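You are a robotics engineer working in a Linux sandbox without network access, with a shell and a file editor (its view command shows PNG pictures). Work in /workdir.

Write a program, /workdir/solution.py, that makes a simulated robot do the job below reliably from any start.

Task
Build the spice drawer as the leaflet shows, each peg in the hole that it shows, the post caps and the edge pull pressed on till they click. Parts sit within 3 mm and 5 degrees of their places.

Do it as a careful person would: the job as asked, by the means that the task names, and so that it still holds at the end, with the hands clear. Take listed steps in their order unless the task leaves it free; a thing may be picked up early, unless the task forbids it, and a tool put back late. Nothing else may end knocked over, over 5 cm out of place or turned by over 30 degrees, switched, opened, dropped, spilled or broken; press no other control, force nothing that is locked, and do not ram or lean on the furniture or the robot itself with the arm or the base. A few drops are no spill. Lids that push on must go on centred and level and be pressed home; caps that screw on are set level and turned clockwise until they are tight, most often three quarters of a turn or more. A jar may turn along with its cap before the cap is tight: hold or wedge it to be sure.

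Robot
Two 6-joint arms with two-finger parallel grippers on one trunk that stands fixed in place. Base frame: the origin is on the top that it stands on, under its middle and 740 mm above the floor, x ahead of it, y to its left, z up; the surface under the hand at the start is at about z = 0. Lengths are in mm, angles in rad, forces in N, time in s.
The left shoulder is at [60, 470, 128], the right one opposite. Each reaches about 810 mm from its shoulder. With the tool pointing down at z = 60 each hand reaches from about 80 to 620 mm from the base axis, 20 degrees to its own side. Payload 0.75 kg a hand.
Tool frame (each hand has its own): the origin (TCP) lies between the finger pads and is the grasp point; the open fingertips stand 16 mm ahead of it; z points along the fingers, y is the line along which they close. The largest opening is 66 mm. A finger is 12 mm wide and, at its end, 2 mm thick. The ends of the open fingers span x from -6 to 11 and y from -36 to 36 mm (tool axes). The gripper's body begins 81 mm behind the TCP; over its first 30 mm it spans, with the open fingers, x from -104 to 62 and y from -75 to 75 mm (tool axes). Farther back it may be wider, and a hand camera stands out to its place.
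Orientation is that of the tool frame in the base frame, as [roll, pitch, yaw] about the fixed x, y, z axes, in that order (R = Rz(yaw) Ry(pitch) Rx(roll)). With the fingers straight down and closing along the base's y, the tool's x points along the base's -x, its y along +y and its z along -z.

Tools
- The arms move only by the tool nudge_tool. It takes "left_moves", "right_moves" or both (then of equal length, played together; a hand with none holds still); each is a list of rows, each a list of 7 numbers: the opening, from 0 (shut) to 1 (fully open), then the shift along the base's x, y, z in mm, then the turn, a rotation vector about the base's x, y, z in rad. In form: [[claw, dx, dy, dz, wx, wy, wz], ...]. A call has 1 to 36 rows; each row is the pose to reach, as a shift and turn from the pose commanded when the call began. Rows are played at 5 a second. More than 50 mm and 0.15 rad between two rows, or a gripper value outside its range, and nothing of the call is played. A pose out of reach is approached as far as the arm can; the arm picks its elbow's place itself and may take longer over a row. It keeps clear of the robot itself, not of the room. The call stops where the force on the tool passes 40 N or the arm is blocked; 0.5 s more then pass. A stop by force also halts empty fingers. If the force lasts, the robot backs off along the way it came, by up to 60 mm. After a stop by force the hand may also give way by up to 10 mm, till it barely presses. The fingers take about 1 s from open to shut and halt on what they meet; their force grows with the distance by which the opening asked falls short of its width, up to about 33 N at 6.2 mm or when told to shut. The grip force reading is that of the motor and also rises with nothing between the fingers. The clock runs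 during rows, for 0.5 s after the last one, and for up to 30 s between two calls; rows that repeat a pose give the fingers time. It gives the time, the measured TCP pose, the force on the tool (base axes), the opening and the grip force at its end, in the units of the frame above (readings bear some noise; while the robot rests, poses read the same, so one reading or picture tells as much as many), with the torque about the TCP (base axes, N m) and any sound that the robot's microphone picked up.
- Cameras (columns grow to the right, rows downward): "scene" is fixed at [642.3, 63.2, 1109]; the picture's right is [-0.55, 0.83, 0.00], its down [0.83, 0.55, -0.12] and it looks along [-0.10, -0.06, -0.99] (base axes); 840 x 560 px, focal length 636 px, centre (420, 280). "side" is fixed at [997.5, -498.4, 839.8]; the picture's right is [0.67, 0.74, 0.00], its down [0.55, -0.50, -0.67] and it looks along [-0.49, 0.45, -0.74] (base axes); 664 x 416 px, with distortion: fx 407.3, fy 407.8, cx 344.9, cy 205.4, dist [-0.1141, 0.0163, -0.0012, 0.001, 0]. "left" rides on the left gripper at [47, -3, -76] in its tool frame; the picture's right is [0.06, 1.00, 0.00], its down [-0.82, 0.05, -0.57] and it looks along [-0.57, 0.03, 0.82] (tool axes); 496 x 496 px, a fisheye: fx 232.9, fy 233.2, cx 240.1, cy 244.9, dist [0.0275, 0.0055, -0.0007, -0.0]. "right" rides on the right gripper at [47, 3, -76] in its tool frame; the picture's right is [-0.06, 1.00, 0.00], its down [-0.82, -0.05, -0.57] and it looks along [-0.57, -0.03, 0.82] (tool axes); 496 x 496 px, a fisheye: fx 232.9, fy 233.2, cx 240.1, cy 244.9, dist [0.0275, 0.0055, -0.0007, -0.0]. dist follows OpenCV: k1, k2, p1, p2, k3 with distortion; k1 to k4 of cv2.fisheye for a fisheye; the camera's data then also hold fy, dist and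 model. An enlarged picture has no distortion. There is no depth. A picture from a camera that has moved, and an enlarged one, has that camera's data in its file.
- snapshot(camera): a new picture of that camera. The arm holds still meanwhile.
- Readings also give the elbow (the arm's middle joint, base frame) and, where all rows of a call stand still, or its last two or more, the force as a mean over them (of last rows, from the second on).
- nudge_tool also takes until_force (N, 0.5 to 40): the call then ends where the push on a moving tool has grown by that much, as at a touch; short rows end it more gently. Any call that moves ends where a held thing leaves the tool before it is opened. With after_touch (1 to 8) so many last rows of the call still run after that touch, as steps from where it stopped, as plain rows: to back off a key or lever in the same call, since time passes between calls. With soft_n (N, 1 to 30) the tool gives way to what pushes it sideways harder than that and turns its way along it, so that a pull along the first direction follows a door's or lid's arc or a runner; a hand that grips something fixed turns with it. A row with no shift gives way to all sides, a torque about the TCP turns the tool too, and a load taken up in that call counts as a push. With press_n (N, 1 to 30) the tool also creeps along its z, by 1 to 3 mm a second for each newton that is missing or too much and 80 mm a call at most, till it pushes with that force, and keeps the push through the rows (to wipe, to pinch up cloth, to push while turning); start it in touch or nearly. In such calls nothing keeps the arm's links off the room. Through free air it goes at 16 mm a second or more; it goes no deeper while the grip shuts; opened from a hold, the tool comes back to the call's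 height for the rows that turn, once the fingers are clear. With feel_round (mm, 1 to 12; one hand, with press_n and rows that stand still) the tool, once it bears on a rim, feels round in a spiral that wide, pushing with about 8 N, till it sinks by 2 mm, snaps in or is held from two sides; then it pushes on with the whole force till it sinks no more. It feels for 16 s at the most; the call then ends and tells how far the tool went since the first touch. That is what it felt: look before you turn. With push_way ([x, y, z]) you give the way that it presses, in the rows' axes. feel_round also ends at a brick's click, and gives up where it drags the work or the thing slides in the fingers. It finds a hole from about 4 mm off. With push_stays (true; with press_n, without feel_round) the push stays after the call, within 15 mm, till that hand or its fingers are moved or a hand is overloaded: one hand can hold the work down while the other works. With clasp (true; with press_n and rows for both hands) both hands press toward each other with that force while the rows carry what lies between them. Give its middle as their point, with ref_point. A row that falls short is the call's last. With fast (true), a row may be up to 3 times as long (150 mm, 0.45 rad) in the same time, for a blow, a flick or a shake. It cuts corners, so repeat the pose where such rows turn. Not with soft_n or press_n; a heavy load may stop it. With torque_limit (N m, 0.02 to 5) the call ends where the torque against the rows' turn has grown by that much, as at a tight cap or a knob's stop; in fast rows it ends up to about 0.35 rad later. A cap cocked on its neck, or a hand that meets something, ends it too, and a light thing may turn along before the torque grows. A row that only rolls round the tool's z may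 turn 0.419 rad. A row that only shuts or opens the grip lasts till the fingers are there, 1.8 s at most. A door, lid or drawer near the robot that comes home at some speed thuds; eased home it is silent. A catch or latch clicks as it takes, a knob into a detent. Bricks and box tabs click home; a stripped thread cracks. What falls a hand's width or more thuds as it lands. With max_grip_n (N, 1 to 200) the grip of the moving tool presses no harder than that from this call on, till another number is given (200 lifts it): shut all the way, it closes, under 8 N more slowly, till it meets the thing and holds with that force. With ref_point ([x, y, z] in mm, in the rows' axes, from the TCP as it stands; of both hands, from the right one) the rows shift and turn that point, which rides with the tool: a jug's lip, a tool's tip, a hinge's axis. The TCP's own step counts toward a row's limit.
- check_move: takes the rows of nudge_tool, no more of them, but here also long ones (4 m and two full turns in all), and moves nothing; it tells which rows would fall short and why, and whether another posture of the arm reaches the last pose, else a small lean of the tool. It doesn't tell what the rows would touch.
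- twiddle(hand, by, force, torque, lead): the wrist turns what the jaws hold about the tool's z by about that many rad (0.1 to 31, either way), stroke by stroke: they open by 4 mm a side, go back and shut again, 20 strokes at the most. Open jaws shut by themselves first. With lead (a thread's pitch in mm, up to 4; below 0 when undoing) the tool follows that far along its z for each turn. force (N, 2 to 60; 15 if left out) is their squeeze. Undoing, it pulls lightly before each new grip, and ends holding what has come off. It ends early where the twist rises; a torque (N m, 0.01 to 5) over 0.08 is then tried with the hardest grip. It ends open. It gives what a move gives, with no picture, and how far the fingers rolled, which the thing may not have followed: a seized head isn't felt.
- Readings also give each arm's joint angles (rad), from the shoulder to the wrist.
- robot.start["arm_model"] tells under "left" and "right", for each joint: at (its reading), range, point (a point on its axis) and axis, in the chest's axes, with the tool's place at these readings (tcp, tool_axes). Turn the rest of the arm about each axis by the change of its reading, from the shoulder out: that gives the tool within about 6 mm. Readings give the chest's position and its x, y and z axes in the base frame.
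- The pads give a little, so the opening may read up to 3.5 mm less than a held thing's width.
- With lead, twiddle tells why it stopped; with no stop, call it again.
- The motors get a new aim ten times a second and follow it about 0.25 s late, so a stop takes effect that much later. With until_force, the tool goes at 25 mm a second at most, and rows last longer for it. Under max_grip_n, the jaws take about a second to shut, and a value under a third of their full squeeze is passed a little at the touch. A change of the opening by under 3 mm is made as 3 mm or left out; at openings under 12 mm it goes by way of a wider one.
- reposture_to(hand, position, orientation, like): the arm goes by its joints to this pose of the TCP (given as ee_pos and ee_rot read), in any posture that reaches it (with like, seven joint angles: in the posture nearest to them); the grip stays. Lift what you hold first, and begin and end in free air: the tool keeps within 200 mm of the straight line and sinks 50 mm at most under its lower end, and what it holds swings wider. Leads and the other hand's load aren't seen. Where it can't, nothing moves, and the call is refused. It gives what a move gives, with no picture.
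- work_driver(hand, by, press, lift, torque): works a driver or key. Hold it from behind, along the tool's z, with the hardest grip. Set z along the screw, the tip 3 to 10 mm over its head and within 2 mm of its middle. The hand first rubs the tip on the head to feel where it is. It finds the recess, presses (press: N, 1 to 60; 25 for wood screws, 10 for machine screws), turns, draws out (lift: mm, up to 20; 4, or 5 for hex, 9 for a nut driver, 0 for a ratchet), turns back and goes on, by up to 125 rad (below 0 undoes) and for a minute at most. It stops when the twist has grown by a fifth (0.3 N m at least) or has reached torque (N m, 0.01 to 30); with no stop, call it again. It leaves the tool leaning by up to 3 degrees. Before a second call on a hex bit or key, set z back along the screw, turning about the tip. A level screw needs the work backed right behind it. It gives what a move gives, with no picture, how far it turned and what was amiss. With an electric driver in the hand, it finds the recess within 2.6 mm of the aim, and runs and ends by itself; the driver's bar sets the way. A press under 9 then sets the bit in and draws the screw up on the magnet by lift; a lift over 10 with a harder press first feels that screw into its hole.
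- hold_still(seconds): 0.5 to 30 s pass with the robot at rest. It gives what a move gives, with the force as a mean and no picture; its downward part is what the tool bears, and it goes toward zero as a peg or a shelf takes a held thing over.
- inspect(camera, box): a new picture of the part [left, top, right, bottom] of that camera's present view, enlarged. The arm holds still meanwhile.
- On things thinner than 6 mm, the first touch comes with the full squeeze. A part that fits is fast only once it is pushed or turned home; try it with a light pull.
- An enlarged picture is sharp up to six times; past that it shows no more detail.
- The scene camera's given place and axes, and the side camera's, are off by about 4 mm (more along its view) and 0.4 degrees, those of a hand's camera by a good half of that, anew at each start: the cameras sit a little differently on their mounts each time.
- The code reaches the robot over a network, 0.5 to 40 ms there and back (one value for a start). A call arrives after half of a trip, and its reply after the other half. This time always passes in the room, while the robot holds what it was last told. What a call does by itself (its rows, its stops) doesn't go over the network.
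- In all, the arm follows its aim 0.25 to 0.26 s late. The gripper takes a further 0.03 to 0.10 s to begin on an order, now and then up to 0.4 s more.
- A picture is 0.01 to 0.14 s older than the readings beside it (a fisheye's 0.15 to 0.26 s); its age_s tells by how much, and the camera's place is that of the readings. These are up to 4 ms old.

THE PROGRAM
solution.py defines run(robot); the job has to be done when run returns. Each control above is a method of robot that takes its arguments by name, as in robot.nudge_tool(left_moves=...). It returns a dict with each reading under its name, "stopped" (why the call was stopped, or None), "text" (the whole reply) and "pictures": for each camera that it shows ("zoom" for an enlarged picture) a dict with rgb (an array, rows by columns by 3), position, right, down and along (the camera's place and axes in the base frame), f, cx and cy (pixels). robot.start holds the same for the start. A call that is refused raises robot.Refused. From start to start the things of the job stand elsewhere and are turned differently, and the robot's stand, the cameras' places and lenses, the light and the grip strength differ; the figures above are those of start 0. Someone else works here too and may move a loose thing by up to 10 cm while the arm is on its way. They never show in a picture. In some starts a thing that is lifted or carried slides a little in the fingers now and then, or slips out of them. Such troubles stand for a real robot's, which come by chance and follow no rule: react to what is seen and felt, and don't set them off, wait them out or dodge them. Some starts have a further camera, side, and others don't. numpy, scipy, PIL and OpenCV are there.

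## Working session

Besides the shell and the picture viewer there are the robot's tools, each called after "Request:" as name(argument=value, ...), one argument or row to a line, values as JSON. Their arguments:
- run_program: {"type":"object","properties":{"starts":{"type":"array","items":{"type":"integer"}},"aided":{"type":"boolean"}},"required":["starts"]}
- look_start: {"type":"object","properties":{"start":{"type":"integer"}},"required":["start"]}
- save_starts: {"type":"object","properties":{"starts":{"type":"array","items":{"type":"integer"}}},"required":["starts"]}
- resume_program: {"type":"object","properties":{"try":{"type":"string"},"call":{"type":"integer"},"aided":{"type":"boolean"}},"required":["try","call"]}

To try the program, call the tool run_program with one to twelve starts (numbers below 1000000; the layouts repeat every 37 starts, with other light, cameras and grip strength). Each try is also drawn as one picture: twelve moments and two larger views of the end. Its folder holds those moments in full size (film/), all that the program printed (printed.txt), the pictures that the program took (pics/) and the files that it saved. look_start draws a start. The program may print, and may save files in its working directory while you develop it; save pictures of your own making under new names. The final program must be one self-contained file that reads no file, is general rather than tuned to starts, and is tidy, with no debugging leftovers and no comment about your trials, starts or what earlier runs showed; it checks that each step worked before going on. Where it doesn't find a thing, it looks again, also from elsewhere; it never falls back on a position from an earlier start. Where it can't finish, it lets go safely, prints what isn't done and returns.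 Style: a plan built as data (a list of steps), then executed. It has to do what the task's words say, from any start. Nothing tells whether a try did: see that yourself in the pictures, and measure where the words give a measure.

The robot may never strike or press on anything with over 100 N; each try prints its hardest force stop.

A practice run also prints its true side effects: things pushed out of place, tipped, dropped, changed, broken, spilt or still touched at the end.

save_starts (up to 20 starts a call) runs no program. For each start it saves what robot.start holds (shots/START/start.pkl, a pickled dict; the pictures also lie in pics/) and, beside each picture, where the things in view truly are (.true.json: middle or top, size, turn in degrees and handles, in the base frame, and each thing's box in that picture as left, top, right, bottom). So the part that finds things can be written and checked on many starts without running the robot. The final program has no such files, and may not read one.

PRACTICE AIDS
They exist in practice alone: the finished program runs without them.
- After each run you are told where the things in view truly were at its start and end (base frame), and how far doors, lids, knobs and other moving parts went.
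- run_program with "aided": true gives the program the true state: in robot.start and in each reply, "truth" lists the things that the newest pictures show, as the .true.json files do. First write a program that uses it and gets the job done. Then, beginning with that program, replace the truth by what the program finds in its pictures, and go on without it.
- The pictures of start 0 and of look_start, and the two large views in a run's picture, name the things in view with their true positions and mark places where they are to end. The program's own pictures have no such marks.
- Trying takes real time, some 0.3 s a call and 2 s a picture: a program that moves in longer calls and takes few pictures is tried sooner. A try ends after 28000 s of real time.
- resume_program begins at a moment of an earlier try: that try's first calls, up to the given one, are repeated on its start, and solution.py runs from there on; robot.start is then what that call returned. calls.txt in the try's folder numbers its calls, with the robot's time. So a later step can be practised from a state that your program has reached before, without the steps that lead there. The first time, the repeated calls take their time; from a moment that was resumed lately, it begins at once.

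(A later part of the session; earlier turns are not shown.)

```bash
cd /workdir && cat src/survey.py src/main.py
```

```text
# ---------------------------------------------------------------- taking stock

LEAFLET_LEAN = rot_y(-29.5 * DEG)
IN_RACK = [(BACK_KIND, at(-100, 0, 0, -90)), (RIBBED_KIND, at(-50, 0, 0, -90)), (PLAIN_KIND, at(0, 0, 0, 90)), (LONG_KIND, at(50, 0, 0, 90)),
           (SHORT_KIND, at(100, -75, 0, 90)), (SHORT_KIND, at(100, 75, 0, 90)), (FRONT_KIND, at(-150, 0, 0, 90))]
ON_TRAY = ([(CAP_KIND, at(40, y, 8.1)) for y in TRAY_ROW] + [(POST_KIND, at(-100, y)) for y in TRAY_ROW]
           + [(PULL_KIND, at(105, 0, 17.2))] + [(PEG_KIND, at(-30, y)) for y in TRAY_ROW])
PLACES = {RACK_KIND: IN_RACK, TRAY_KIND: ON_TRAY}
STOCK = [kind for kind, _ in IN_RACK + ON_TRAY]
LOOKOUTS = [((400, 400, 300), -2.0, 0.1), ((470, 330, 250), -1.2, 0.0), ((400, 440, 250), 0.3, -0.2)]
ON_A_TOP = (8, 8, 0.01, 0.01, 0.01, 3)
# From above, the bare rest on which the pull lies has half of the pull's edges.
PULL_OR_ITS_REST = 0.63


def on_table(T):
    return T[0, 3] < 735 and abs(T[1, 3]) < 595


def clear_the_view(cell):
    """Lifts each arm from the shoulder and swings it to its own side."""
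    for arm in cell.arms:
        q = arm.read_joints()
        reach = norm(arm.T[:2, 3] - arm.base[:2])
        arm.swing(q - [0, max(0.02, (350 - arm.T[2, 3]) / reach), 0, 0, 0, 0], PARKED[arm.hand])
        arm.renew_aim()


def lookouts(cell):
    """Names one camera after another, with the arms placed anew for each view of the table."""
    cell.park()
    yield "scene"
    for arm in cell.arms:
        for point, heading, pitch in LOOKOUTS:
            cell.travel(arm, tool_pose(np.multiply(point, (1, arm.side, 1)), arm.side * heading, pitch))
            yield from ("scene", arm.hand)
        cell.park(arm)


def seek(cell, kind, finder, *more):
    """Looks from one place after another till the finder gives something."""
    for camera in lookouts(cell):
        found = finder(cell, camera, cell.link.picture(camera), kind, *more)
        if found is not None:
            cell.park()
            return found
    raise Trouble(f"the {kind.name} wasn't found")


def unexplained(cell, camera, view, colour):
    """How much each pixel looks like the colour, leaving out the robot, the known parts and the leaflet."""
    sight, bodies = cell.sight([view])
    known = np.zeros((view.height, view.width), np.uint8)
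    for body in set(sight.bodies) - {bodies[t] for t in cell.fixtures}:
        paint(known, view, SAME, body.shape, sight.in_camera(body, view))
    return likeness(view.tint - cell.wood.get(camera, cell.wood["scene"]), colour) * (1 - cv2.dilate(known, np.ones((3, 3))))


def best_fit(cell, camera, shape, poses, sigma, pivot=None, but=()):
    """Of rough poses of a shape, the one that fits a close-up best, as a body. The things in but hide nothing."""
    found = []
    for T in poses:
        view = cell.link.close_up(camera, cell.eye(camera), apply(T, shape.corners), 4.0)
        sight, bodies = cell.sight([view])
        body = Body(shape, T, sigma, pivot=inv(T) @ pose(apply(T, shape.middle)) if pivot is None else pivot)
        sight.bodies = [b for b in sight.bodies if b not in [bodies[t] for t in but]] + [body]
        offsets = offset_grid((9, 1), (9, 1), 0, 0, 0, (sigma[5], max(1, sigma[5] / 9)))
        sight.best_of(body, sight.search(body, offsets, [view], [body], slack=3) + [body.T])
        shown('fit ' + camera, sight, {None: body}, [None], cell)  #dev
        found.append(body)
    return max(found, key=lambda body: body.score * ramp(body.count, 0, 25), default=Body(shape, SAME))


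def find_board(cell, camera, view, kind):
    """Finds the drawer bottom, and sets the scene camera's pose right by it."""
    board = Body(BOTTOM, spot_board(view, cell.eye(camera)), (20, 20, 0.01, 0.01, 0.01, 5))
    Sight({view: Body(None, cell.eye(camera))}, [board]).refine((5, 3))
    scene = Body(None, cell.scene, (4, 4, 8, 0.4, 0.4, 0.4))
    close = cell.link.close_up("scene", cell.scene, apply(board.T, BOTTOM.corners))
    if Sight({close: scene}, [board]).refine((12, 6, 3, 2)) < WELL_SEEN:
        return None
    cell.scene, cell.home, cell.wood["scene"] = scene.T, board.T, wood_tint(close, scene.T, board.T)
    return cell.add(kind, board.T)


def follow(cell, fixture):
    """Looks where a fixture stands now, with all that is on it, as it may have been pushed; gives how far it has gone."""
    before, corners = fixture.T, fixture.corners
    things = [t for t in cell.things if fixture in (t, t.holder)]
    group = Group([(t.kind.shape, inv(before) @ t.T) for t in things])
    body = best_fit(cell, "scene", group, [before], ON_A_TOP, SAME, things)
    if body.score < 0.8 * fixture.score or gap(body.T, before)[0] > 5:
        view, rough = cell.link.picture("scene"), Body(group, before)
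        poses = Sight({view: Body(None, cell.scene)}, [rough]).search(rough, offset_grid((111, 3), (111, 3), 0, 0, 0, (30, 1.5)), [view], [rough])
        moved = best_fit(cell, "scene", group, poses, ON_A_TOP, SAME, things)
        body = moved if moved.score > body.score + 0.05 else body
    log('  follow', fixture.kind.name, '%.2f' % body.score, vec(inv(before) @ body.T), 'from home %s' % vec(inv(cell.home) @ body.T) if fixture is cell.board else '')  #dev
    if body.score > SEEN:
        fixture.put(body.T)
        fixture.score = body.score
    elif fixture is cell.board:
        raise Trouble("the drawer bottom wasn't found again")
    return np.abs(corners - fixture.corners).max()


def find_leaflet(cell, camera, view, kind):
    rough = spot(view, cell.eye(camera), unexplained(cell, camera, view, kind.colour), LEAFLET, turned([LEAFLET_LEAN], range(-15, 16, 3)), 2)
    sheet = best_fit(cell, camera, LEAFLET, [T for _, T in rough], (15, 15, 3, 1, 2, 3), inv(LEAFLET_LEAN))
    return cell.add(kind, sheet.T) if sheet.score > GONE else None


def read_leaflet(cell, camera, view, kind):
    """Gives the holes that the leaflet shows for the pegs."""
    sheet = cell.loose(kind)[0].T
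    drawing = apply(sheet, [(0, y, z) for y in (70, 185) for z in (0, 100)])
    return read_drawing(cell.link.close_up(camera, cell.eye(camera), drawing), cell.eye(camera), sheet)


def find_holder(cell, camera, view, kind, top, marks):
    """Finds the rack or the tray by the first few parts on it."""
    places = PLACES[kind]
    group = Group([(k.shape, T) for k, T in places[:marks]])
    like = unexplained(cell, camera, view, places[0][0].colour)
    rough = spot(view, cell.eye(camera), like, group, turned([at(0, 0, top)], range(-24, 25, 3)), 3)
    body = best_fit(cell, camera, Group([(group, SAME), (kind.shape, SAME)]), [T for score, T in rough if score > 0.7 * rough[0][0]], ON_A_TOP)
    if body.score < SEEN:
        return None
    holder = cell.add(kind, body.T)
    for part, place in places:
        cell.add(part, body.T @ place, holder)
    return holder


def turn_about_if_wrong(cell, part, views):
    """Turns a part about in the mind if the pictures clearly show its marks so; gives that turn, or None."""
    T, turns, evidence = part.T, [SAME, *part.kind.twins], []
    for turn in turns:
        part.put(T @ turn, part.holder)
        sight, bodies = cell.sight(views)
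        marks = Body(part.kind.marks, bodies[part].T, (0.5, 0.5, 0.5, 0.1, 0.1, 0.1), carrier=bodies[part].carrier)
        sight.bodies.append(marks)
        sight.refine((5, 3))
        evidence.append((marks.score - (0.3 if part.kind.long else 0.5)) * marks.count)
    log('  marks', part.kind.name, np.array(evidence))  #dev
    best = np.argmax(evidence) if max(evidence) > evidence[0] + 10 else 0
    part.put(T @ turns[best], part.holder)
    return turns[best] if best else None


def find_part(cell, camera, view, kind, least=0.5):
    """Looks all over the table for one more part of a kind, in each way that it can rest."""
    eye, like, rough = cell.eye(camera), unexplained(cell, camera, view, kind.colour), []
    like = like if kind.long else without_long_patches(view, eye, like, 140)
    for rest in kind.rests[:1 if kind is POST_KIND else None]:
        stances = turned([rest], range(0, 360 // (len(kind.turns) if abs(rest[2, 2]) > 0.9 else 1), 4 if kind.long else 15))
        rough += [(score, T) for score, T in spot(view, eye, like, kind.shape, stances, 5, level=cell.level) if on_table(T)]
    rough = sorted(rough, key=lambda found: -found[0])[:8]
    sigma = (8, 8, 1, 3, 3, min(45, 1300 / kind.size.max()))
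    body = best_fit(cell, camera, kind.shape, [T for score, T in rough if score > max(0.2, 0.7 * rough[0][0])], sigma)
    if body.score * ramp(body.count, 0, 25) < least:
        return None
    middle = apply(body.T, kind.shape.middle)
    ray = middle - eye[:3, 3]
    part = cell.add(kind, shifted(body.T, -ray / ray[2] * cell.height(kind.shape, body.T)), cell.support(middle))
    part.strayed, part.glimpse = True, (cell.link.close_up(camera, eye, around(middle, kind.size.max() / 2 + 25), 5.0), eye)
    if kind.marks:
        turn_about_if_wrong(cell, part, part.glimpse[:1])
    return part


def size_up(cell, part):
    """Has a hand look at a part that has strayed. With the first glimpse, that tells how high it lies and how it leans."""
    (first, eye), part.glimpse = part.glimpse, None
    kind, middle = part.kind, apply(part.T, part.kind.shape.middle)
    arm = min(cell.arms, key=lambda arm: norm(arm.shoulder - middle))
    cell.look_on(arm, part, part.T[None], unit(np.cross(UP, part.T[:3, kind.size.argmax()]) + 1e-3 * (middle - arm.shoulder)))
    cell.believe(cell.from_hands({arm: np.vstack([t.corners for t in cell.fixtures])}, {}, cell.fixtures))
    second = cell.link.close_up(arm.hand, arm.camera, around(middle + 15 * UP, kind.size.max() / 2 + 30), 3.0)
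    dump(cell, [first, second], {part: eye}, (), None)  #dev
    body = lean_and_height(cell, part, {first: Body(None, eye), second: Body(None, arm.camera, (1, 1, 1, 0.3, 0.3, 0.3))})
    if body.score < 0.55:
        cell.forget(part)
    elif np.abs(apply(body.T, kind.shape.corners) - part.corners).max() > 5:
        part.put(shifted(body.T, -UP * np.clip(cell.height(kind.shape, body.T), -3, 0)), cell.support(apply(body.T, kind.shape.middle)))
    cell.park(arm)
    return part in cell.things


def lean_and_height(cell, part, views):
    """Fits a part in two views, starting from a pose that is right only as the first one shows it."""
    shape, poses = part.kind.shape, [part.T]
    ray = unit(apply(part.T, shape.middle) - next(iter(views.values())).T[:3, 3])
    along_ray = tool_pose(apply(part.T, shape.middle), np.arctan2(ray[1], ray[0]), np.arccos(-ray[2]))
    body = Body(shape, part.T, (10, 10, 30, 30, 30, 10), pivot=inv(part.T) @ along_ray)
    sight = Sight(views, [Body(t.kind.shape, t.T, used=False) for t in cell.things if t is not part] + [body])
    reach = np.r_[6, 6, 40, np.array([45, 45, 8]) * DEG]
    for share, count, slack, keep in ((1, 80000, 5, 6), (0.3, 8000, 3, 1)):
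        starts, poses = poses, []
        for body.T in starts:
            offsets = cell.random.triangular(-1, 0, 1, (count, 6)) * reach * share - (0, 0, 20 * (share == 1), 0, 0, 0)
            poses += sight.search(body, offsets, list(views), [body], slack, keep)
    body.T = part.T
    sight.best_of(body, poses + [part.T])
    shown('size up', sight, {part: body}, [part], cell)  #dev
    return body


def retrieve(cell, camera, view, kind):
    """Finds a lost part; a faint likeness will do if a second look bears it out."""
    part = find_part(cell, camera, view, kind, GONE)
    return part if part and size_up(cell, part) else None


def check_parts(cell):
    """Looks for each part where it was last, and in the empty places of the tray and the rack; forgets those that aren't there."""
    for fixture in cell.fixtures:
        for kind, place in PLACES.get(fixture.kind, ()):
            if cell.lacks(kind) and all(gap(fixture.T @ place, t.T)[0] > 15 for t in cell.things if t.kind is kind):
                cell.add(kind, fixture.T @ place, fixture)
    parts = [t for t in cell.things if t.kind in STOCK and not isinstance(t.holder, Arm)]
    while parts:
        near = [t for t in parts if t.holder is parts[0].holder and gap(t.T, parts[0].T)[0] < 350]
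        bodies = cell.from_above({part: (1, 1, 0.2, 0.3, 0.3, 1) for part in near})
        for part in near:
            parts.remove(part)
            least = 0.6 * cell.board.score if part.fitted else PULL_OR_ITS_REST if part.kind is PULL_KIND else SEEN
            if bodies[part].score < least and bodies[part].count > 5:
                cell.forget(part)
            elif not part.fitted:
                part.put(bodies[part].T, part.holder)


def look_round(cell):
    """Takes stock of the fixtures and the parts from above."""
    for fixture in cell.fixtures:
        follow(cell, fixture)
    check_parts(cell)
    for kind in sorted(STOCK, key=lambda kind: -kind.shape.weight):
        if cell.lacks(kind):
            find_part(cell, "scene", cell.link.picture("scene"), kind)


def sight_board(cell, arm):
    """Has a hand look at the drawer bottom and the tray, and learn from it where it truly is."""
    view = cell.link.picture(arm.hand)
    sight, bodies = cell.sight([view], (), [t for t in cell.things if t.kind in (BOTTOM_KIND, TRAY_KIND, PEG_KIND)], (15, 15, 15, 4, 4, 4))
    camera, seen = bodies[arm.hand], [b for b in sight.bodies if b.used]
    grid = offset_grid(0, 0, (8, 8), (4, 0.7), (4, 0.7), (3, 1)) if arm.sightings else offset_grid(0, 0, (15, 15), (11, 1), (11, 1), (8, 2))
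    share = sight.best_of(camera, sight.search(camera, grid, [view], seen, slack=3, keep=3 if arm.sightings else 8) + [camera.T], (12, 8, 4, 2))
    shown('cal', sight, bodies, [], cell)  #dev
    if share > 0.5:
        before = arm.camera  #dev
        arm.learn(camera.T, camera.spread)
        cell.wood[arm.hand] = wood_tint(view, camera.T, cell.board.T)
        log('  cal %.2f' % share, vec(inv(before) @ camera.T), vec(inv(arm.camera) @ camera.T))  #dev


def sight_fingers(cell, arm):
    """Has a hand look at its own open fingers, to learn where its camera sits."""
    view = cell.link.picture(arm.hand)
    mount, fingers = Body(None, arm.mount, (2.3, 2.3, 2.3, 0.1, 0.1, 0.1)), Body(OPEN_FINGERS, SAME)
    sight = Sight({view: mount}, [fingers])
    if sight.best_of(mount, sight.search(mount, offset_grid((6, 0.7), (6, 0.7), (6, 1.5), 0, 0, 0), [view], [fingers], slack=1), (4, 3, 2)) > 0.7:
        log('mount', as_vector(inv(arm.mount) @ mount.T), fingers.score)  #dev
        arm.mount = mount.T


def calibrate(cell, arm):
    """Learns how an arm's readings err, from looks at the drawer bottom from a few sides."""
    side, arm.error, arm.sightings = arm.side, np.zeros(15), []
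    for offset, heading, pitch in [((10, 110, 190), -0.6, 0.45), ((-30, 60, 140), -1.4, 0.6), ((40, 110, 120), -0.3, 0.8), ((20, 60, 110), -0.9, 0.75)]:
        T = tool_pose(cell.board.T[:3, 3] + np.multiply(offset, (1, side, 1)), side * heading, pitch)
        while arm.posture(T)[2] < 0.95:
            T = shifted(T, (-5, 5 * side, 0))
        cell.travel(arm, T)
        if not arm.sightings:
            sight_fingers(cell, arm)
        sight_board(cell, arm)
    cell.park(arm)
    if follow(cell, cell.board) > 3 or len(arm.sightings) < 2:
        raise Trouble(f"the {arm.hand} hand didn't get a steady view of the drawer bottom")


# ---------------------------------------------------------------- the job

ATTEMPTS = 8


@dataclass
class Chore:
    """A step that fits no part."""
    aim: str
    action: object
    done: bool = False

    def __str__(self):
        return self.aim

    def do(self, cell):
        self.action(cell)
        self.done = True


def plan(holes):
    """The leaflet's steps; places are in the frame of the drawer bottom, with x to its front."""
    corners = [at(108, -128), at(108, 128, 0, 90), at(-108, -128, 0, -90), at(-108, 128, 0, 180)]
    uprights = [Step(PEG_KIND, at(x, y), push_in, (11.2,)) for x, y in holes] + [Step(POST_KIND, corner, push_in, (13.7,)) for corner in corners]
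    rest = [Step(RIBBED_KIND, at(0, -128), slide_in, (80,)),
            Step(PLAIN_KIND, at(0, 128), slide_in, (80,)),
            Step(FRONT_KIND, at(108.4, 0, 0, 90), slide_in, (80,)),
            Step(BACK_KIND, at(-108, 0, 0, -90), slide_in, (80,)),
            Step(LONG_KIND, at(-2.5, 0, 0, 180), slide_in, (70, 52), drop=10),
            *[Step(SHORT_KIND, at(x, -64, 0, 90), slide_in, (70, 53), drop=10) for x in (-35, 35)],
            *[Step(CAP_KIND, shifted(corner, UP * POST_HEIGHT), cap_on, (8,), dip=10 * DEG) for corner in corners],
            Step(PULL_KIND, at(108, 0, NOTCH_HEIGHT), pull_on, (10,), dip=5 * DEG)]
    return [Chore("the caps laid out", share_caps),
            Chore("the drawer bottom within reach", lambda cell: bring_within_reach(cell, uprights + rest)), *uprights,
            Chore("the drawer within reach", lambda cell: bring_within_reach(cell, rest)), *rest, Chore("a last look", look_round)]


def take_stock(cell):
    """Finds everything on the table and calibrates the arms; gives the holes for the pegs."""
    clear_the_view(cell)
    cell.board = seek(cell, BOTTOM_KIND, find_board)
    seek(cell, LEAFLET_KIND, find_leaflet)
    seek(cell, RACK_KIND, find_holder, RACK_TOP, 3)
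    seek(cell, TRAY_KIND, find_holder, TRAY_TOP, 8)
    look_round(cell)
    for arm in cell.arms:
        insist(cell, calibrate, arm)
    for kind in STOCK:
        if cell.lacks(kind):
            seek(cell, kind, find_part)
    for peg in cell.loose(PEG_KIND):
        peg.glimpse = None if peg.T[2, 2] > 0.99 else peg.glimpse
    return seek(cell, LEAFLET_KIND, read_leaflet)


def withdraw(cell):
    """Takes the strain off the arms and brings them out of the way, with what they still hold."""
    for arm in cell.arms:
        arm.relax()
        if arm.load and not arm.holds:
            cell.forget(arm.load)
            arm.load = None
        if not arm.load and arm.width > 66 * arm.claw + 2:
            arm.grip(arm.width + RELEASE_SPREAD, rows=2)
        cell.back_off(arm)
    cell.park()


def insist(cell, action, *more):
    """Tries an action till it works, taking stock anew after each trouble."""
    for attempt in range(1, ATTEMPTS + 1):
        try:
            if attempt > 1:
                withdraw(cell)
                look_round(cell)
            return action(cell, *more)
        except Trouble as trouble:
            log('TROUBLE', trouble, 'call', CALLS[0])  #dev
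            tripped(cell)  #dev
            if attempt == ATTEMPTS:
                raise
            print(f"Trying again, as {trouble}.")


def advance(cell, steps):
    """Does the first step that isn't done; that may be an earlier one whose part has come loose."""
    step = next(step for step in steps if not step.done)
    if any(arm.load and arm.load.kind is not getattr(step, "kind", None) for arm in cell.arms):
        let_go(cell)
    try:
        step.do(cell)
    except NoWay:
        if any(arm.load for arm in cell.arms):
            let_go(cell)
        else:
            for part in [part for part in cell.things if part.strayed and not part.fitted and part.kind is getattr(step, "kind", CAP_KIND)][:1]:
                lay_aside(cell, part)
            bring_within_reach(cell, [s for s in steps if isinstance(s, Step)])
        raise


def let_go(cell):
    withdraw(cell)
    for arm in cell.arms:
        if arm.load:
            set_down(cell, arm)
    cell.park()


def run(robot):
    cell, steps = Cell(robot), None
    try:
        steps = plan(take_stock(cell))
        for _ in range(len(steps) + ATTEMPTS):
            if not all(step.done for step in steps):
                insist(cell, advance, steps)
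    except Trouble as trouble:
        print(f"Stopped, as {trouble}.")
        try:
            let_go(cell)
        except Trouble as more:
            print(f"The hands couldn't be cleared, as {more}.")
    undone = ["the whole drawer"] if steps is None else [str(step) for step in steps if not step.done]
    print("Not done: " + "; ".join(undone) if undone else "The spice drawer is built.")
```

```bash
cd /workdir && cat src/carry.py; cat src/kinds.py
```

```text
# ---------------------------------------------------------------- picking up, passing and carrying

NEARBY, ASIDE = offset_grid((6, 1), (6, 1), (4, 2), 0, 0, (2, 2)), offset_grid(0, (6, 1), (4, 2), 0, 0, (2, 1))
SLID, HELD_OUT = offset_grid((24, 2), 0, (24, 2), 0, (40, 2), 0), offset_grid((8, 1), (8, 1), (8, 1), 0, 0, 0)


def arrive(arm, T, start, tolerance):
    """Comes slowly from start to a tool pose, and once more with its miss made up if that is too large."""
    aim = T
    for _ in range(3):
        arm.go(shifted(start, aim[:3, 3] - T[:3, 3]), speed=12)
        arm.go(aim, speed=5)
        miss = arm.T[:3, 3] - T[:3, 3]
        if (np.abs(miss @ T[:3, :3]) < tolerance).all():
            return
        aim = shifted(aim, -0.5 * miss)


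def lay_on_pads(arm):
    """Takes the faces of what a hand holds to lie flat on the pads, wherever it has slid between them."""
    arm.load.local = small_pose(as_vector(arm.load.local @ arm.grasp) * (1, 0, 1, 0, 1, 0)) @ inv(arm.grasp)


def close_on(arm, part, grip):
    arm.grip(0, rows=2)
    log('  closed', arm.hand[0], arm.width, 'off', vec(inv(arm.T) @ part.T @ grip.G), 'F', arm.reading('grasp_force'))  #dev
    if not -4 < arm.width - grip.width < 2.5:
        part.kind.shun(grip.G)
        arm.grip(grip.width + PICK_SPREAD)
        arm.stand()
        arm.go(arm.T @ at(0, 0, -STAND_OFF), speed=8)
        raise Trouble(f"the fingers didn't close on the {part.kind.name}")
    arm.stand()
    part.put(part.T, arm)
    arm.load, arm.load_width, arm.grasp = part, grip.width, grip.G
    lay_on_pads(arm)


def check_hold(arm):
    if not arm.holds:
        raise Trouble(f"the {arm.load.kind.name} slipped out of the fingers")


def reach_for(cell, part, grip):
    """Brings the open fingers round a part."""
    arm = grip.arm
    arm.grip(grip.width + PICK_SPREAD)
    near = part.T @ grip.G @ at(0, 0, -STAND_OFF)
    cell.travel_near(arm, [near @ at(0, 0, -40), shifted(near, 40 * UP), shifted(near @ at(0, 0, -15), 15 * UP), near])
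    edge_on = part.kind.long and part.T[2, 2] > 0.9
    sigma = EDGE_ON if edge_on else LEANING if part.kind in (PEG_KIND, POST_KIND) else STANDING
    for offsets in (ASIDE if edge_on else NEARBY, None):
        bodies = cell.from_hands({arm: around((part.T @ grip.G)[:3, 3], 35)}, {part: sigma}, cell.fixtures, offsets)
        if bodies[part].score < SEEN:
            cell.forget(part)
            raise Trouble(f"the {part.kind.name} isn't where it was")
        cell.believe(bodies, [part])
        if offsets is not None:
            if part.strayed and part.kind.marks and turn_about_if_wrong(cell, part, cell.last_views) is not None:
                raise Trouble(f"the {part.kind.name} lies the other way round")
            arm.go(part.T @ grip.G @ at(0, 0, -STAND_OFF), speed=12)
    arrive(arm, part.T @ grip.G, part.T @ grip.G @ at(0, 0, -20), (2.0, 2.5, 2.0))


def pick_up(cell, part, grip):
    try:
        reach_for(cell, part, grip)
    except Trouble:
        part.kind.shun(grip.G)
        raise
    close_on(grip.arm, part, grip)
    grip.arm.go(shifted(grip.arm.T, UP * LIFT), speed=6)
    check_hold(grip.arm)
    cell.back_off(grip.arm)


def look_at_load(cell, arm, used, points):
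    """Has both hands measure how a part lies in the fingers of one, and where it is among the used things."""
    part = arm.load
    check_hold(arm)
    lay_on_pads(arm)
    bodies = cell.from_hands({arm: points, arm.other: np.vstack([points, part.corners])}, {part: HELD}, used, SLID)
    before, part.score = part.score, bodies[part].score
    if part.score < SEEN:
        raise (NoWay if before < SEEN else Trouble)(f"the {part.kind.name} can't be made out in the fingers")
    cell.believe(bodies, [part])
    if part.strayed and part.kind.marks:
        part.strayed, turn = False, turn_about_if_wrong(cell, part, cell.last_views)
        if turn is not None:
            arm.grasp = inv(turn) @ arm.grasp
            raise Trouble(f"the {part.kind.name} is the other way round in the fingers")


def hold_out(cell, part, meeting):
    cell.travel(part.holder, meeting @ inv(part.local))
    check_hold(part.holder)


def pass_over(cell, part, meeting, grip):
    giver, taker = part.holder, grip.arm
    hold_out(cell, part, meeting)
    taker.grip(grip.width + PASS_SPREAD)
    near = part.T @ grip.G @ at(0, 0, -STAND_OFF)
    cell.travel_near(taker, [near @ at(0, 0, -35), near @ at(0, 0, -15), near])
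    sigma = (1.5, 5, 1.5, 2, 0.7, 2) if part.kind.long else (5, 5, 5, 2, 2, 2)
    for offsets in (HELD_OUT * (0.25, 1, 0.25, 1, 1, 1) if part.kind.long else HELD_OUT, None):
        body = cell.from_hands({taker: around((part.T @ grip.G)[:3, 3], 35)}, {part: sigma}, (), offsets)[part]
        check_hold(giver)
        if body.score < SEEN:
            raise Trouble(f"the {part.kind.name} can't be made out for the hand-over")
        taker.bias = squared_up(part.T @ inv(body.T) @ taker.bias)
        if offsets is not None:
            taker.go(part.T @ grip.G @ at(0, 0, -STAND_OFF + 8), speed=12)
    arrive(taker, part.T @ grip.G, part.T @ grip.G @ at(0, 0, -20), (1.5, 2.5, 1.5))
    close_on(taker, part, grip)
    giver.load = None
    giver.relax()
    giver.grip(giver.load_width + RELEASE_SPREAD, rows=2)
    giver.stand()
    giver.go(giver.T @ at(0, 0, -STAND_OFF - 15), speed=10)
    check_hold(taker)
    cell.park(giver)


def find_route(cell, step, parts):
    """The part in a hand, or else the best of these parts at rest, and the way for it to the hand that can do the step."""
    kind = step.kind

    @functools.cache
    def last_grips(*but):
        ends = {arm: grips_at(arm, kind, cell.board.T @ step.release, step.rise, RELEASE_SPREAD, cell.obstacles(*but), kind.blindness()) for arm in cell.arms}
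        for arm in ends:
            ends[arm].cost += step.strain(arm, cell.board.T, ends[arm].G)
        return ends

    for arm in cell.arms:
        if arm.load:
            grip = Grips(arm, inv(arm.load.local)[None], np.array([arm.load_width]), np.zeros(1))
            return arm.load, best_route(kind, [Route(step.costs(cell, arm).min(), [grip[0]], [])], [grip], last_grips(), cell.obstacles())
    best = None, Route(np.inf, [], [])
    for most in (1, 3):
        for part in parts:
            ends = last_grips(part) if cell.in_the_way(part) else last_grips()
            best = min(best, (part, route_from_rest(kind, part.T, ends, cell.obstacles(part), most)), key=lambda way: way[1].cost)
            if best[1].cost < 1:
                break
        if np.isfinite(best[1].cost):
            break
    return best


def fetch(cell, step, parts):
    """Gets one of the parts into the hand that can do the step; gives that arm."""
    part, route = find_route(cell, step, parts)
    if route.meetings and isinstance(part.holder, Arm):
        hold_out(cell, part, route.meetings[0])
        cell.watch(part.holder, part.T[None])
        look_at_load(cell, part.holder, (), part.corners)
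        cell.park(part.holder.other)
        part, route = find_route(cell, step, parts)
    if np.isinf(route.cost):
        raise NoWay(f"there is no way to get the {step.kind.name} to its place")
    log(' route %.1f' % route.cost, part.T[:3, 3], [(g.arm.hand[0], g.G[:3, 3], 'h%.0f p%.2f r%d' % (np.arctan2(g.G[1, 2], g.G[0, 2]) / DEG, np.arccos(-g.G[2, 2]), g.G[2, 0] > 0)) for g in route.grips])  #dev
    if not isinstance(part.holder, Arm):
        pick_up(cell, part, route.grips[0])
    for meeting, grip in zip(route.meetings, route.grips[1:]):
        pass_over(cell, part, meeting, grip)
    return part.holder


def table_spots(cell, part, arm, rests):
    """Poses in which a part could rest on the table on an arm's side and in view from above, and how far each is from all other things."""
    grid = np.meshgrid(np.arange(260, 621, 40), arm.side * np.arange(180, 501, 40), np.arange(-150, 181, 30) * DEG)
    x, y, yaw = (a.ravel() for a in grid)
    poses = np.concatenate([pose(np.c_[x, y, 0 * x]) @ rot_z(yaw) @ rest for rest in rests])
    poses[:, 2, 3] = -(poses[:, 2, :3] @ part.kind.shape.corners.T).min(1)
    lens = cell.link.lenses["scene"]
    poses = poses[lens.inside(lens.project(apply(inv(cell.scene), poses[:, :3, 3])), 35)]
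    others = Blocks.joined([ROBOT_FRAME] + [t.kind.shape.blocks.at(t.T) for t in cell.things if t is not part])
    return poses, part.kind.shape.blocks.at(poses).clearance(others, 70.0)


def resting_place(cell, arm, part, G, width):
    """The best pose on a free spot of the table for a part held by a grip, and its cost.
    Where the hand would touch the table first, the pose is that much higher."""
    rests = part.kind.rests + [tool_pose((0, 0, 0), 0, 0.5) @ inv(G)]
    poses, room = table_spots(cell, part, arm, rests)
    drop = 2 - hand_blocks(width + RELEASE_SPREAD).at(poses @ G).clearance(TABLE, 2.0)
    poses = shifted(poses, drop[:, None] * UP)
    rank = np.argmax(poses[:, 2, :3] @ np.array(rests)[:, 2, :3].T, 1)
    cost = 3 * rank + 10 * (rank == len(part.kind.rests)) + 1e3 * (room < 15) - room / 30 + drop / 2 + np.minimum(reach_cost(arm, poses @ G, LIFT), 1e3)
    poses, cost = poses[np.argsort(cost)[::4][:150]], np.sort(cost)[::4][:150]
    cost += np.minimum(access_cost(arm, poses @ G, width, LIFT, RELEASE_SPREAD, cell.obstacles(part)), 1e3)
    return poses[cost.argmin()], cost.min()


def set_down(cell, arm):
    put_down(cell, arm, resting_place(cell, arm, arm.load, inv(arm.load.local), arm.load_width)[0])


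def lay_aside(cell, part):
    """Picks up a part by any grip that there is room for, and lays it where and how it is easier to take."""
    ways = []
    for arm in cell.arms:
        grips = grips_at(arm, part.kind, part.T, LIFT, PICK_SPREAD, cell.obstacles(part))
        grips = grips[np.isfinite(grips.cost)].sample(16)
        ways += [(grips.cost[i] + resting_place(cell, arm, part, grips.G[i], grips.width[i])[1], grips[i]) for i in range(len(grips.G))]
    log('  lay aside', part.kind.name, len(ways), min([way[0] for way in ways], default=np.inf))  #dev
    if ways:
        grip = min(ways, key=lambda way: way[0])[1]
        pick_up(cell, part, grip)
        set_down(cell, grip.arm)
        cell.park()


def put_down(cell, arm, T):
    tool = T @ inv(arm.load.local)
    cell.travel_near(arm, [shifted(tool, UP * height) for height in (60, LIFT)])
    check_hold(arm)
    arm.bear([shifted(tool, UP * 8)], np.zeros(3), np.zeros(3), speed=8)
    arm.bear([tool], -2 * UP, np.zeros(3), speed=3)
    release(cell, arm, T, cell.support(T[:3, 3]))


def release(cell, arm, T, holder, weight=0.0):
    """Opens the fingers, as wide as there is room for, on a part that is held down at T with a weight, and draws them back."""
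    arm.relax(weight)
    part, arm.load = arm.load, None
    part.put(T, holder)
    widths = np.minimum(66, arm.load_width + np.array([26, 20, 14, RELEASE_SPREAD]))
    way = arm.T @ np.array([at(0, 0, -share * STAND_OFF) for share in (0, 0.4, 1)])
    room = np.array([hand_blocks(width, arm.load_width).at(way).clearance(cell.obstacles(part), 4.0).min() for width in widths])
    arm.grip(widths[np.argmax(room > room[-1] - 0.5)], rows=2)
    arm.go(way[-1], speed=7)


# ---------------------------------------------------------------- the hand and the ways to hold each kind of part

FINGER_SLICES = (0, 5, 11, 18, 28, 42, 62, 97)
HAND_BODY = [box(-20, 33, -75, 75, -112, -81), box(36, 64, -18, 18, -100, -74), box(-104, -60, -25, 25, -145, -85),
             box(-30, 35, -40, 40, -225, -112)]
LINKS = [Shape(boxes, spacing=1e3) for boxes in ([square(22, 170, 300), box(-30, 80, -52, 52, 270, 330)],
                                                 [box(-25, 25, -50, 50, -25, 55), box(-20, 20, -27, 27, 55, 200)], [box(-25, 25, -40, 40, -110, 22)])]
HAND_CAMERA = np.array([47.0, 0.0, -76.0])
PAD = np.array([(x, 0, z) for x in np.arange(-3, 8, 2.5) for z in np.arange(-5, 16, 2.5)])
PAD_MIDDLE = at(2, 0, 6)
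OPEN_FINGERS = Lines([line for s in (-1, 1) for line in [((8, s * 36.6, 15), (14.7, s * 46.2, -14)), ((-4.4, s * 34.3, 14), (-11.8, s * 34.3, -30)),
                                                         ((-3, s * 34.1, 16), (5, s * 32.5, 16))]])


def finger_boxes(opening, closing=None):
    """The two tapering fingers in the tool's frame; with closing, all the room that they sweep as they shut to that width."""
    inner = (opening if closing is None else closing) / 2
    return [box(-4.2 - 0.168 * far, 7.6 + 0.24 * far, s * inner, s * (opening / 2 + min(2.5 + 0.33 * far, 26)), 16 - far, 16 - near)
            for s in (-1, 1) for near, far in zip(FINGER_SLICES, FINGER_SLICES[1:])]


def hand_blocks(opening, closing=None, margin=4.0):
    return Blocks.joined([Blocks.of(finger_boxes(opening, closing)), Blocks.of(HAND_BODY, margin)])


def link_poses(shoulder, q):
    _, upper, elbow, fore, _, _ = arm_frames(shoulder, q)
    return upper @ rot_y(-ELBOW_SET), elbow, fore


def link_blocks(shoulder, q):
    return Blocks.joined([shape.blocks.at(T) for shape, T in zip(LINKS, link_poses(shoulder, q))])


@dataclass
class Faces:
    """Two opposite faces to grip: the middle plane (x and z of frame), its outline, and where on it the pads may lie."""
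    frame: np.ndarray
    width: float
    outline: tuple
    xs: tuple
    zs: tuple
    least_cover: float = 0.55
    cost: float = 0.0
    margin: float = 4.0


class Kind:
    """A kind of thing: its shape and colour, the turns that leave it the same, its grips, the noses that go in first,
    the ways it can rest on a top (the best first), and the twins, turns that change its look by no more than some marks."""

    def __init__(self, name, shape, colour=None, faces=(), turns=1, lever=40.0, noses=((0, 0, -15),), rests=(SAME,), twins=(), marks=None, margin=0.0):
        self.name, self.shape, self.colour, self.faces = name, shape, colour, faces
        self.lever, self.twins, self.marks, self.margin = lever, twins, marks, margin
        self.rests = [shifted(R, -UP * apply(R, shape.corners)[:, 2].min()) for R in rests]
        self.size = np.ptp(shape.corners, axis=0)
        self.long = self.size.max() > 100
        self.turns, self.noses = rot_z(np.arange(turns) * 2 * np.pi / turns), np.array(noses, float)
        self._grips = None

    def blindness(self):
        """A cost for each grip with which the hand's camera can't see past the fingers to any of the noses."""
        back = inv(self.grips[0])
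        rays = self.noses @ back[:, :3, :3].transpose(0, 2, 1) + back[:, None, :3, 3] - HAND_CAMERA
        angle = np.arctan2(-rays[..., 0], rays[..., 2]) / DEG
        return 2 * (ramp(angle, 15, 27) + ramp(angle, -12, -24)).min(1)

    @property
    def grips(self):
        """Tool poses in the part's frame, with the width of each grip and a cost for its weakness."""
        if self._grips is None:
            self._grips = [np.concatenate(column) for column in zip(*map(self._grips_on, self.faces))]
        return self._grips

    def shun(self, G):
        """Makes the grips that are like one that failed cost more."""
        grips, _, cost = self.grips
        D = inv(self.turns @ G)[:, None] @ grips
        cost += 1.5 * np.exp(-(norm(D[..., :3, 3]) / 20) ** 2 - (4 - np.einsum("...ii", D)) / 0.3 ** 2).max(0)

    def _grips_on(self, faces):
        x, z, angle, roll = (a.ravel() for a in np.meshgrid(faces.xs, faces.zs, np.arange(-180, 180, 7.5) * DEG, (0, np.pi)))
        G = pose(np.c_[x, 0 * x, z]) @ rot_y(angle) @ rot_z(roll) @ inv(PAD_MIDDLE)
        P = G[:, None, :3, 3] + PAD @ G[:, :3, :3].transpose(0, 2, 1)
        x0, x1, z0, z1 = faces.outline
        cover = ((P[..., 0] > x0) & (P[..., 0] < x1) & (P[..., 2] > z0) & (P[..., 2] < z1)).mean(1)
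        G, cover = faces.frame @ G[cover >= faces.least_cover], cover[cover >= faces.least_cover]
        hand = hand_blocks(faces.width + 20, faces.width + 1.6)
        hand.half = hand.half + np.multiply(faces.margin, (1, 0, 1))
        free = hand.at(G).clearance(self.shape.blocks, 1.0) > 0
        off_centre = norm((G @ PAD_MIDDLE)[:, :3, 3] - self.shape.middle)
        return G[free], np.full(free.sum(), faces.width), (faces.cost + 2 * (1 - cover) ** 2 + (off_centre / self.lever) ** 2)[free]


def panel_kind(name, shape, colour, turns=1, lever=60.0):
    """A panel is held by its faces; one that lies flat, by a pair of ribs or, if it is low enough, by its edges."""
    length, half, height = shape.boxes[0, 1]
    xs = np.arange(-8 * ((length - 14) // 8), length - 13, 8)
    faces = [Faces(SAME, 2 * half, (-length, length, 0, height), xs[(np.abs(xs) < 50) | (xs % 16 == 0)], (height - 20, height - 13, height - 7, 12))]
    ribs = [b for b in shape.boxes if b[1, 2] == RIB_HEIGHT]
    for x in [rib[1, 0] + 3.5 for rib in ribs[::2]]:
        faces.append(Faces(at(x, half + 2.5) @ QUARTER, 15, (-2.5, 2.5, 0, RIB_HEIGHT), (8.5, 9.5), (27, 35, 43), 0.1, 1.0, 0.5))
    if height < 56:
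        faces.append(Faces(at(0, 0, height / 2) @ LYING, height, (-length, length, -3, 3), (-24, 0, 24), (-10.5, -9, 9, 10.5), 0.1, 2.0, 0.5))
    rests = [SAME, LYING, inv(LYING)][:3 if ribs else 2]
    return Kind(name, shape, colour, faces, turns, lever, [(-length, 0, 0), (length, 0, 0)], rests[::-1] if height < 56 else rests,
                half_turns((0, 0, height / 2)) if ribs else (), Shape(ribs) if ribs else None)


def half_turns(point):
    return [turned_about(SAME, point, np.pi * axis) for axis in np.eye(3)]


QUARTER, LYING, UPSIDE_DOWN = rot_z(np.pi / 2), rot_x(np.pi / 2), rot_x(np.pi)
PEG_KIND = Kind("peg", PEG, "green", [Faces(SAME, 18, (-9, 9, 0, 55), [0], range(10, 51, 8), 0.7),
                                      Faces(SAME, 18, (-9, 9, 0, 55), (-7, -4, 4, 7), (12, 26, 42), 0.5, 1.5)], turns=24, rests=(SAME, LYING))
POST_KIND = Kind("post", POST, "grey", [Faces(F, 22, (-11, 11, 0, 80), *where) for F in (SAME, QUARTER)
                                        for where in [([0], range(12, 73, 10), 0.8), ((-4, 4), (42, 62), 0.6, 1.5)]],
                 lever=50.0, rests=LYING @ rot_z(np.arange(4) * np.pi / 2), twins=rot_z(np.arange(1, 4) * np.pi / 2), marks=POST_SLOTS)
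CAP_KIND = Kind("cap", CAP, "black", [Faces(SAME, 28.5, (-14, 14, -8, 4), range(-9, 10, 3), (-2, 3, 5.5), 0.25),
                                      Faces(SAME, 28.5, (-14, 14, -8, 4), (-14, -12, 12, 14), (-2, 1), 0.33, 1.0),
                                      Faces(SAME, 28.5, (-14, 14, -8, 4), range(-6, 7, 3), (-9.5, -7), 0.25, 0.5)],
                turns=4, lever=12.0, noses=[(0, 0, -25)], rests=(SAME, LYING), twins=half_turns(CAP.middle)[:1], marks=CAP_HOLLOW)
PULL_KIND = Kind("edge pull", PULL, "brass", [Faces(at(9.1, 0) @ QUARTER, 40.6, (-40, 40, -6, 2.6), range(-32, 33, 8), zs, 0.25, cost)
                                              for zs, cost in (((0, 2, 4), 0), ((-9.5, -7.5), 0.5))],
                 noses=[(0, -40, -15), (0, 40, -15)], rests=(SAME, UPSIDE_DOWN), twins=half_turns(PULL.middle), marks=PULL_SEAM)
FRONT_KIND = panel_kind("oak front panel", FRONT, "oak", lever=40.0)
BACK_KIND = panel_kind("back panel", BACK, "grey")
RIBBED_KIND = panel_kind("ribbed side panel", RIBBED, "grey")
PLAIN_KIND = panel_kind("plain side panel", PLAIN, "grey", turns=2)
LONG_KIND = panel_kind("long divider", LONG, "yellow")
SHORT_KIND = panel_kind("short divider", SHORT, "yellow", turns=2)
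BOTTOM_KIND, TRAY_KIND, RACK_KIND = Kind("drawer bottom", BOTTOM), Kind("tray", TRAY), Kind("rack", RACK)
LEAFLET_KIND = Kind("leaflet", LEAFLET, "grey", margin=8.0)
```

```bash
cd /workdir && cat src/plan.py; cat rp.py; cat sub.py
```

```text
# ---------------------------------------------------------------- choosing grips and hand-overs

PICK_SPREAD, PASS_SPREAD, RELEASE_SPREAD = 20.0, 17.0, 9.0
STAND_OFF, LIFT, HAND_OVER_COST = 45.0, 32.0, 2.5


@dataclass
class Grips:
    """Grips of one hand on a part: tool poses in the part's frame, widths and costs."""
    arm: object
    G: np.ndarray
    width: np.ndarray
    cost: np.ndarray

    def __getitem__(self, some):
        return Grips(self.arm, self.G[some], self.width[some], self.cost[some])

    def sample(self, count):
        """The best few and an even spread of the others that can be used."""
        order = np.argsort(self.cost)[:np.isfinite(self.cost).sum()]
        return self[order[np.unique((np.linspace(0, 1, count) ** 1.5 * (len(order) - 1)).astype(int))] if len(order) else order]


@dataclass
class Route:
    """The grips by which a part travels, and its poses where one hand passes it to the next."""
    cost: float
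    grips: list
    meetings: list


def reach_cost(arm, tools, rise):
    """The worst awkwardness at a grip, backed off from it, and lifted with the part."""
    return np.max([awkwardness(arm.posture(T)) for T in (tools, tools @ at(0, 0, -STAND_OFF), shifted(tools, UP * rise))], 0)


def tightness(tools, widths, spread, obstacles):
    """A cost for how near the hand comes to the obstacles on its way to a grip; infinite if it touches."""
    room = np.full(len(tools), 8.0)
    for width, back in itertools.product(np.unique(widths), (0, 0.4, 1)):
        some = (widths == width) & (room > 1)
        if some.any():
            hand = hand_blocks(min(66, width + spread), width).at(tools[some] @ at(0, 0, -back * STAND_OFF))
            room[some] = np.minimum(room[some], hand.clearance(obstacles, 8.0))
    return np.where(room > 1, 1.5 * ramp(room, 8, 1) ** 2, np.inf)


def access_cost(arm, tools, width, rise, spread, obstacles):
    """What it costs a hand to work at each of the tool poses."""
    cost, width = np.full(tools.shape[:-2], np.inf), np.broadcast_to(width, tools.shape[:-2])
    some = tools[..., 2, 2] < 0.1
    cost[some] = reach_cost(arm, tools[some], rise)
    some = np.isfinite(cost)
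    cost[some] += tightness(tools[some], width[some], spread, obstacles)
    some = np.isfinite(cost)
    cost[some] += 2 / np.maximum(ramp(link_blocks(arm.shoulder, arm.posture(tools[some])).clearance(obstacles, 20.0), 4, 20), 1e-9) - 2
    return np.where(cost < 50, cost, np.inf)


def grips_at(arm, kind, T, rise, spread, obstacles, extra=0.0):
    """All of a hand's grips on a part at T: one row for each turn that leaves the part the same."""
    G, width, weakness = kind.grips
    G = kind.turns[:, None] @ G
    return Grips(arm, G, np.broadcast_to(width, G.shape[:2]), access_cost(arm, T @ G, width, rise, spread, obstacles) + weakness + extra)


def meeting_tools(arm):
    """Poses over the middle of the table at which a hand can comfortably hold a part out."""
    grid = np.meshgrid((370, 430, 490), (-70, 0, 70), (200, 250), np.arange(-135, 16, 15) * DEG * arm.side,
                       np.arange(0, 1.7, 0.2), np.arange(-150, 151, 30) * DEG)
    x, y, z, heading, pitch, roll = (a.ravel() for a in grid)
    tools = tool_pose(np.c_[x, y, z], heading, pitch) @ rot_z(roll)
    cost = reach_cost(arm, tools, 0) + (z - 200) / 500
    return tools[cost < 1.2], cost[cost < 1.2]


def fitting_pairs(givers, takers, count):
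    """For the cheapest givers' grips, the best of the takers' that can hold the part at the same time: a cost and two indices."""
    depths, radii = np.array([12, 2, -15, -45, -95, -150]), np.array([5, 7, 9, 14, 25, 35])
    spines = [g.G[:, None, :3, 3] + depths[:, None] * g.G[:, None, :3, 2] for g in (givers, takers)]
    cost = givers.cost[:, None] + takers.cost
    for i, j in itertools.product(range(len(depths)), repeat=2):
        cost[norm(spines[0][:, None, i] - spines[1][:, j]) < radii[i] + radii[j]] = np.inf
    giving, taking = (hand_blocks(g.width.max() + spread, g.width.min(), 3.0) for g, spread in ((givers, RELEASE_SPREAD), (takers, PASS_SPREAD)))
    best, partner = np.full(len(cost), np.inf), np.zeros(len(cost), int)
    for _ in range(40):
        cost[cost >= np.minimum(best[:, None], np.sort(best)[:count][-1])] = np.inf
        a, b = np.unravel_index(np.argsort(cost, None)[:min(800, np.isfinite(cost).sum())], cost.shape)
        if not len(a):
            break
        between = inv(givers.G[a]) @ takers.G[b]
        room = taking.at(between).clearance(giving)
        some = room > 2.5
        for T in (between @ at(0, 0, -30), at(0, 0, 30) @ between):
            room[some] = np.minimum(room[some], taking.at(T[some]).clearance(giving))
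        for i, j, total in zip(a, b, np.where(room > 2.5, cost[a, b] + 2 * ramp(room, 10, 2.5) ** 2, np.inf)):
            if total < best[i]:
                best[i], partner[i] = total, j
        cost[a, b] = np.inf
    return [(best[i], i, partner[i]) for i in np.argsort(best)[:count] if np.isfinite(best[i])]


def hand_overs(kind, givers, tails, obstacles, count=30):
    """Routes that begin with one of the givers' grips and go on, by a hand-over, with one of the tails."""
    if not len(givers.G) or not tails:
        return []
    takers = Grips(givers.arm.other, *map(np.array, zip(*[(r.grips[0].G, r.grips[0].width, r.cost) for r in tails])))
    tools, ease = meeting_tools(givers.arm)
    routes = []
    for cost, i, j in fitting_pairs(givers, takers, count):
        parts = tools @ inv(givers.G[i])
        total = ease + reach_cost(takers.arm, parts @ takers.G[j], 0)
        best = np.argsort(total)[:60:4]
        sides = [Blocks.joined([hand_blocks(g.width + PASS_SPREAD).at(parts[best] @ g.G @ at(0, 0, -back)) for back in (0, STAND_OFF)]
                               + [link_blocks(g.arm.shoulder, g.arm.posture(parts[best] @ g.G))]) for g in (givers[i], takers[j])]
        room = Blocks.joined(sides + [kind.shape.blocks.at(parts[best])]).clearance(obstacles, 25.0)
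        best = best[(room >= 25) & np.isfinite(total[best])]
        if len(best):
            routes.append(Route(cost + total[best[0]] + HAND_OVER_COST, [givers[i]] + tails[j].grips, [parts[best[0]]] + tails[j].meetings))
    return routes


def best_route(kind, direct, givers, ends, obstacles, most=3):
    """The cheapest of the direct routes and those with hand-overs from the givers' grips to each arm's ends (as grips_at gives them)."""
    routes, tails, turns = [Route(np.inf, [], [])] + direct, {}, kind.turns[::max(1, len(kind.turns) // 8)]
    for arm in ends:
        last = Grips(arm, *kind.grips[:2], ends[arm].cost.min(0)).sample(220)
        tails[arm] = [Route(cost, [Grips(arm, T @ G, width, cost)], []) for T in turns for G, width, cost in zip(last.G, last.width, last.cost)]
    for more in reversed(range(most)):
        for grips in givers:
            least = grips.cost.min(initial=np.inf) + min([r.cost for r in tails[grips.arm.other]], default=np.inf) + HAND_OVER_COST
            if least < min(r.cost for r in routes):
                routes += hand_overs(kind, grips, tails[grips.arm.other], obstacles)
        if not more or np.isfinite(min(r.cost for r in routes)):
            break
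        tails = {arm: hand_overs(kind, Grips(arm, *kind.grips).sample(120), tails[arm.other], obstacles, 120) for arm in ends}
    return min(routes, key=lambda r: r.cost)


def route_from_rest(kind, T, ends, obstacles, most):
    """The cheapest route for a part that rests at T."""
    direct, givers = [], []
    for arm in ends:
        starts = grips_at(arm, kind, T, LIFT, PICK_SPREAD, obstacles)
        first = starts[starts.cost.argmin(0), np.arange(starts.cost.shape[1])]
        total = first.cost + ends[arm].cost.min(0)
        direct.append(Route(total.min(), [first[total.argmin()]], []))
        givers.append(first.sample(220))
    return best_route(kind, direct, givers, ends, obstacles, most)
"""offline replay of from_hand dumps"""
import os,sys,glob,hashlib,pickle,json
os.environ['DEVLOG']='/tmp/devlog.txt'; os.environ['DEVPIC']='/tmp/seen'
for _f in 'geo cam shapes fit find kinds plan arm cell survey carry work main devhooks'.split():
    exec(compile(open(f'/workdir/src/{_f}.py').read(),f'/workdir/src/{_f}.py','exec'))
np.set_printoptions(precision=1, suppress=True, linewidth=200)
def pic_index(run):
    f=run+'/index.pkl'
    if not os.path.exists(f):
        pickle.dump({hashlib.md5(np.ascontiguousarray(cv2.imread(p)[...,::-1]).tobytes()).hexdigest():p for p in glob.glob(run+'/pics/*.png')},open(f,'wb'))
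    return pickle.load(open(f,'rb'))
def case(run,n):
    run=glob.glob('/workdir/runs/%s*'%run)[0] if not os.path.isdir(run) else run
    cell,d=restore(None,'%s/seen/%03d.pkl'%(run,n)); ix=pic_index(run); views=[]
    for v in d['views']:
        w=View.__new__(View); w.camera=d.get('hand'); w.__dict__.update(v); w.rgb=np.ascontiguousarray(cv2.imread(ix[v['rgb']])[...,::-1]); views.append(w)
    T=cell.things
    cell.last_views=views
    return cell,list(zip(views[::2],views[1::2])),{T[i]:s for i,s in d['free'].items()},[T[i] for i in d['used']],globals().get(d.get('offsets'))
def cases(run): return sorted(int(os.path.basename(p)[:3]) for p in glob.glob('/workdir/runs/%s*/seen/*.pkl'%run))
def residuals(sight,body,view,reach=4):
    """edge points (body frame), outward-signed misses in mm, ok mask"""
    P,D=sight.outline(body,view,3); X,uv,n=sight.normals(body,view,P,D); pl,st=sight.steps(view,uv,n,reach)
    G=np.stack([((view.project(X+0.05*e)-uv)*n).sum(1)/0.05 for e in np.eye(3)],1)@sight.in_camera(body,view)[:3,:3]
    return P,D,G,pl,st
def sub(f,a,b,n=1):
    f='/workdir/src/'+f+'.py'; s=open(f).read(); assert a in s,(f,a); open(f,'w').write(s.replace(a,b) if n==0 else s.replace(a,b,n))
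def cut(f,a,b,new):
    f='/workdir/src/'+f+'.py'; s=open(f).read(); i=s.index(a); j=s.index(b,i) if b else len(s); open(f,'w').write(s[:i]+new+s[j:])
```

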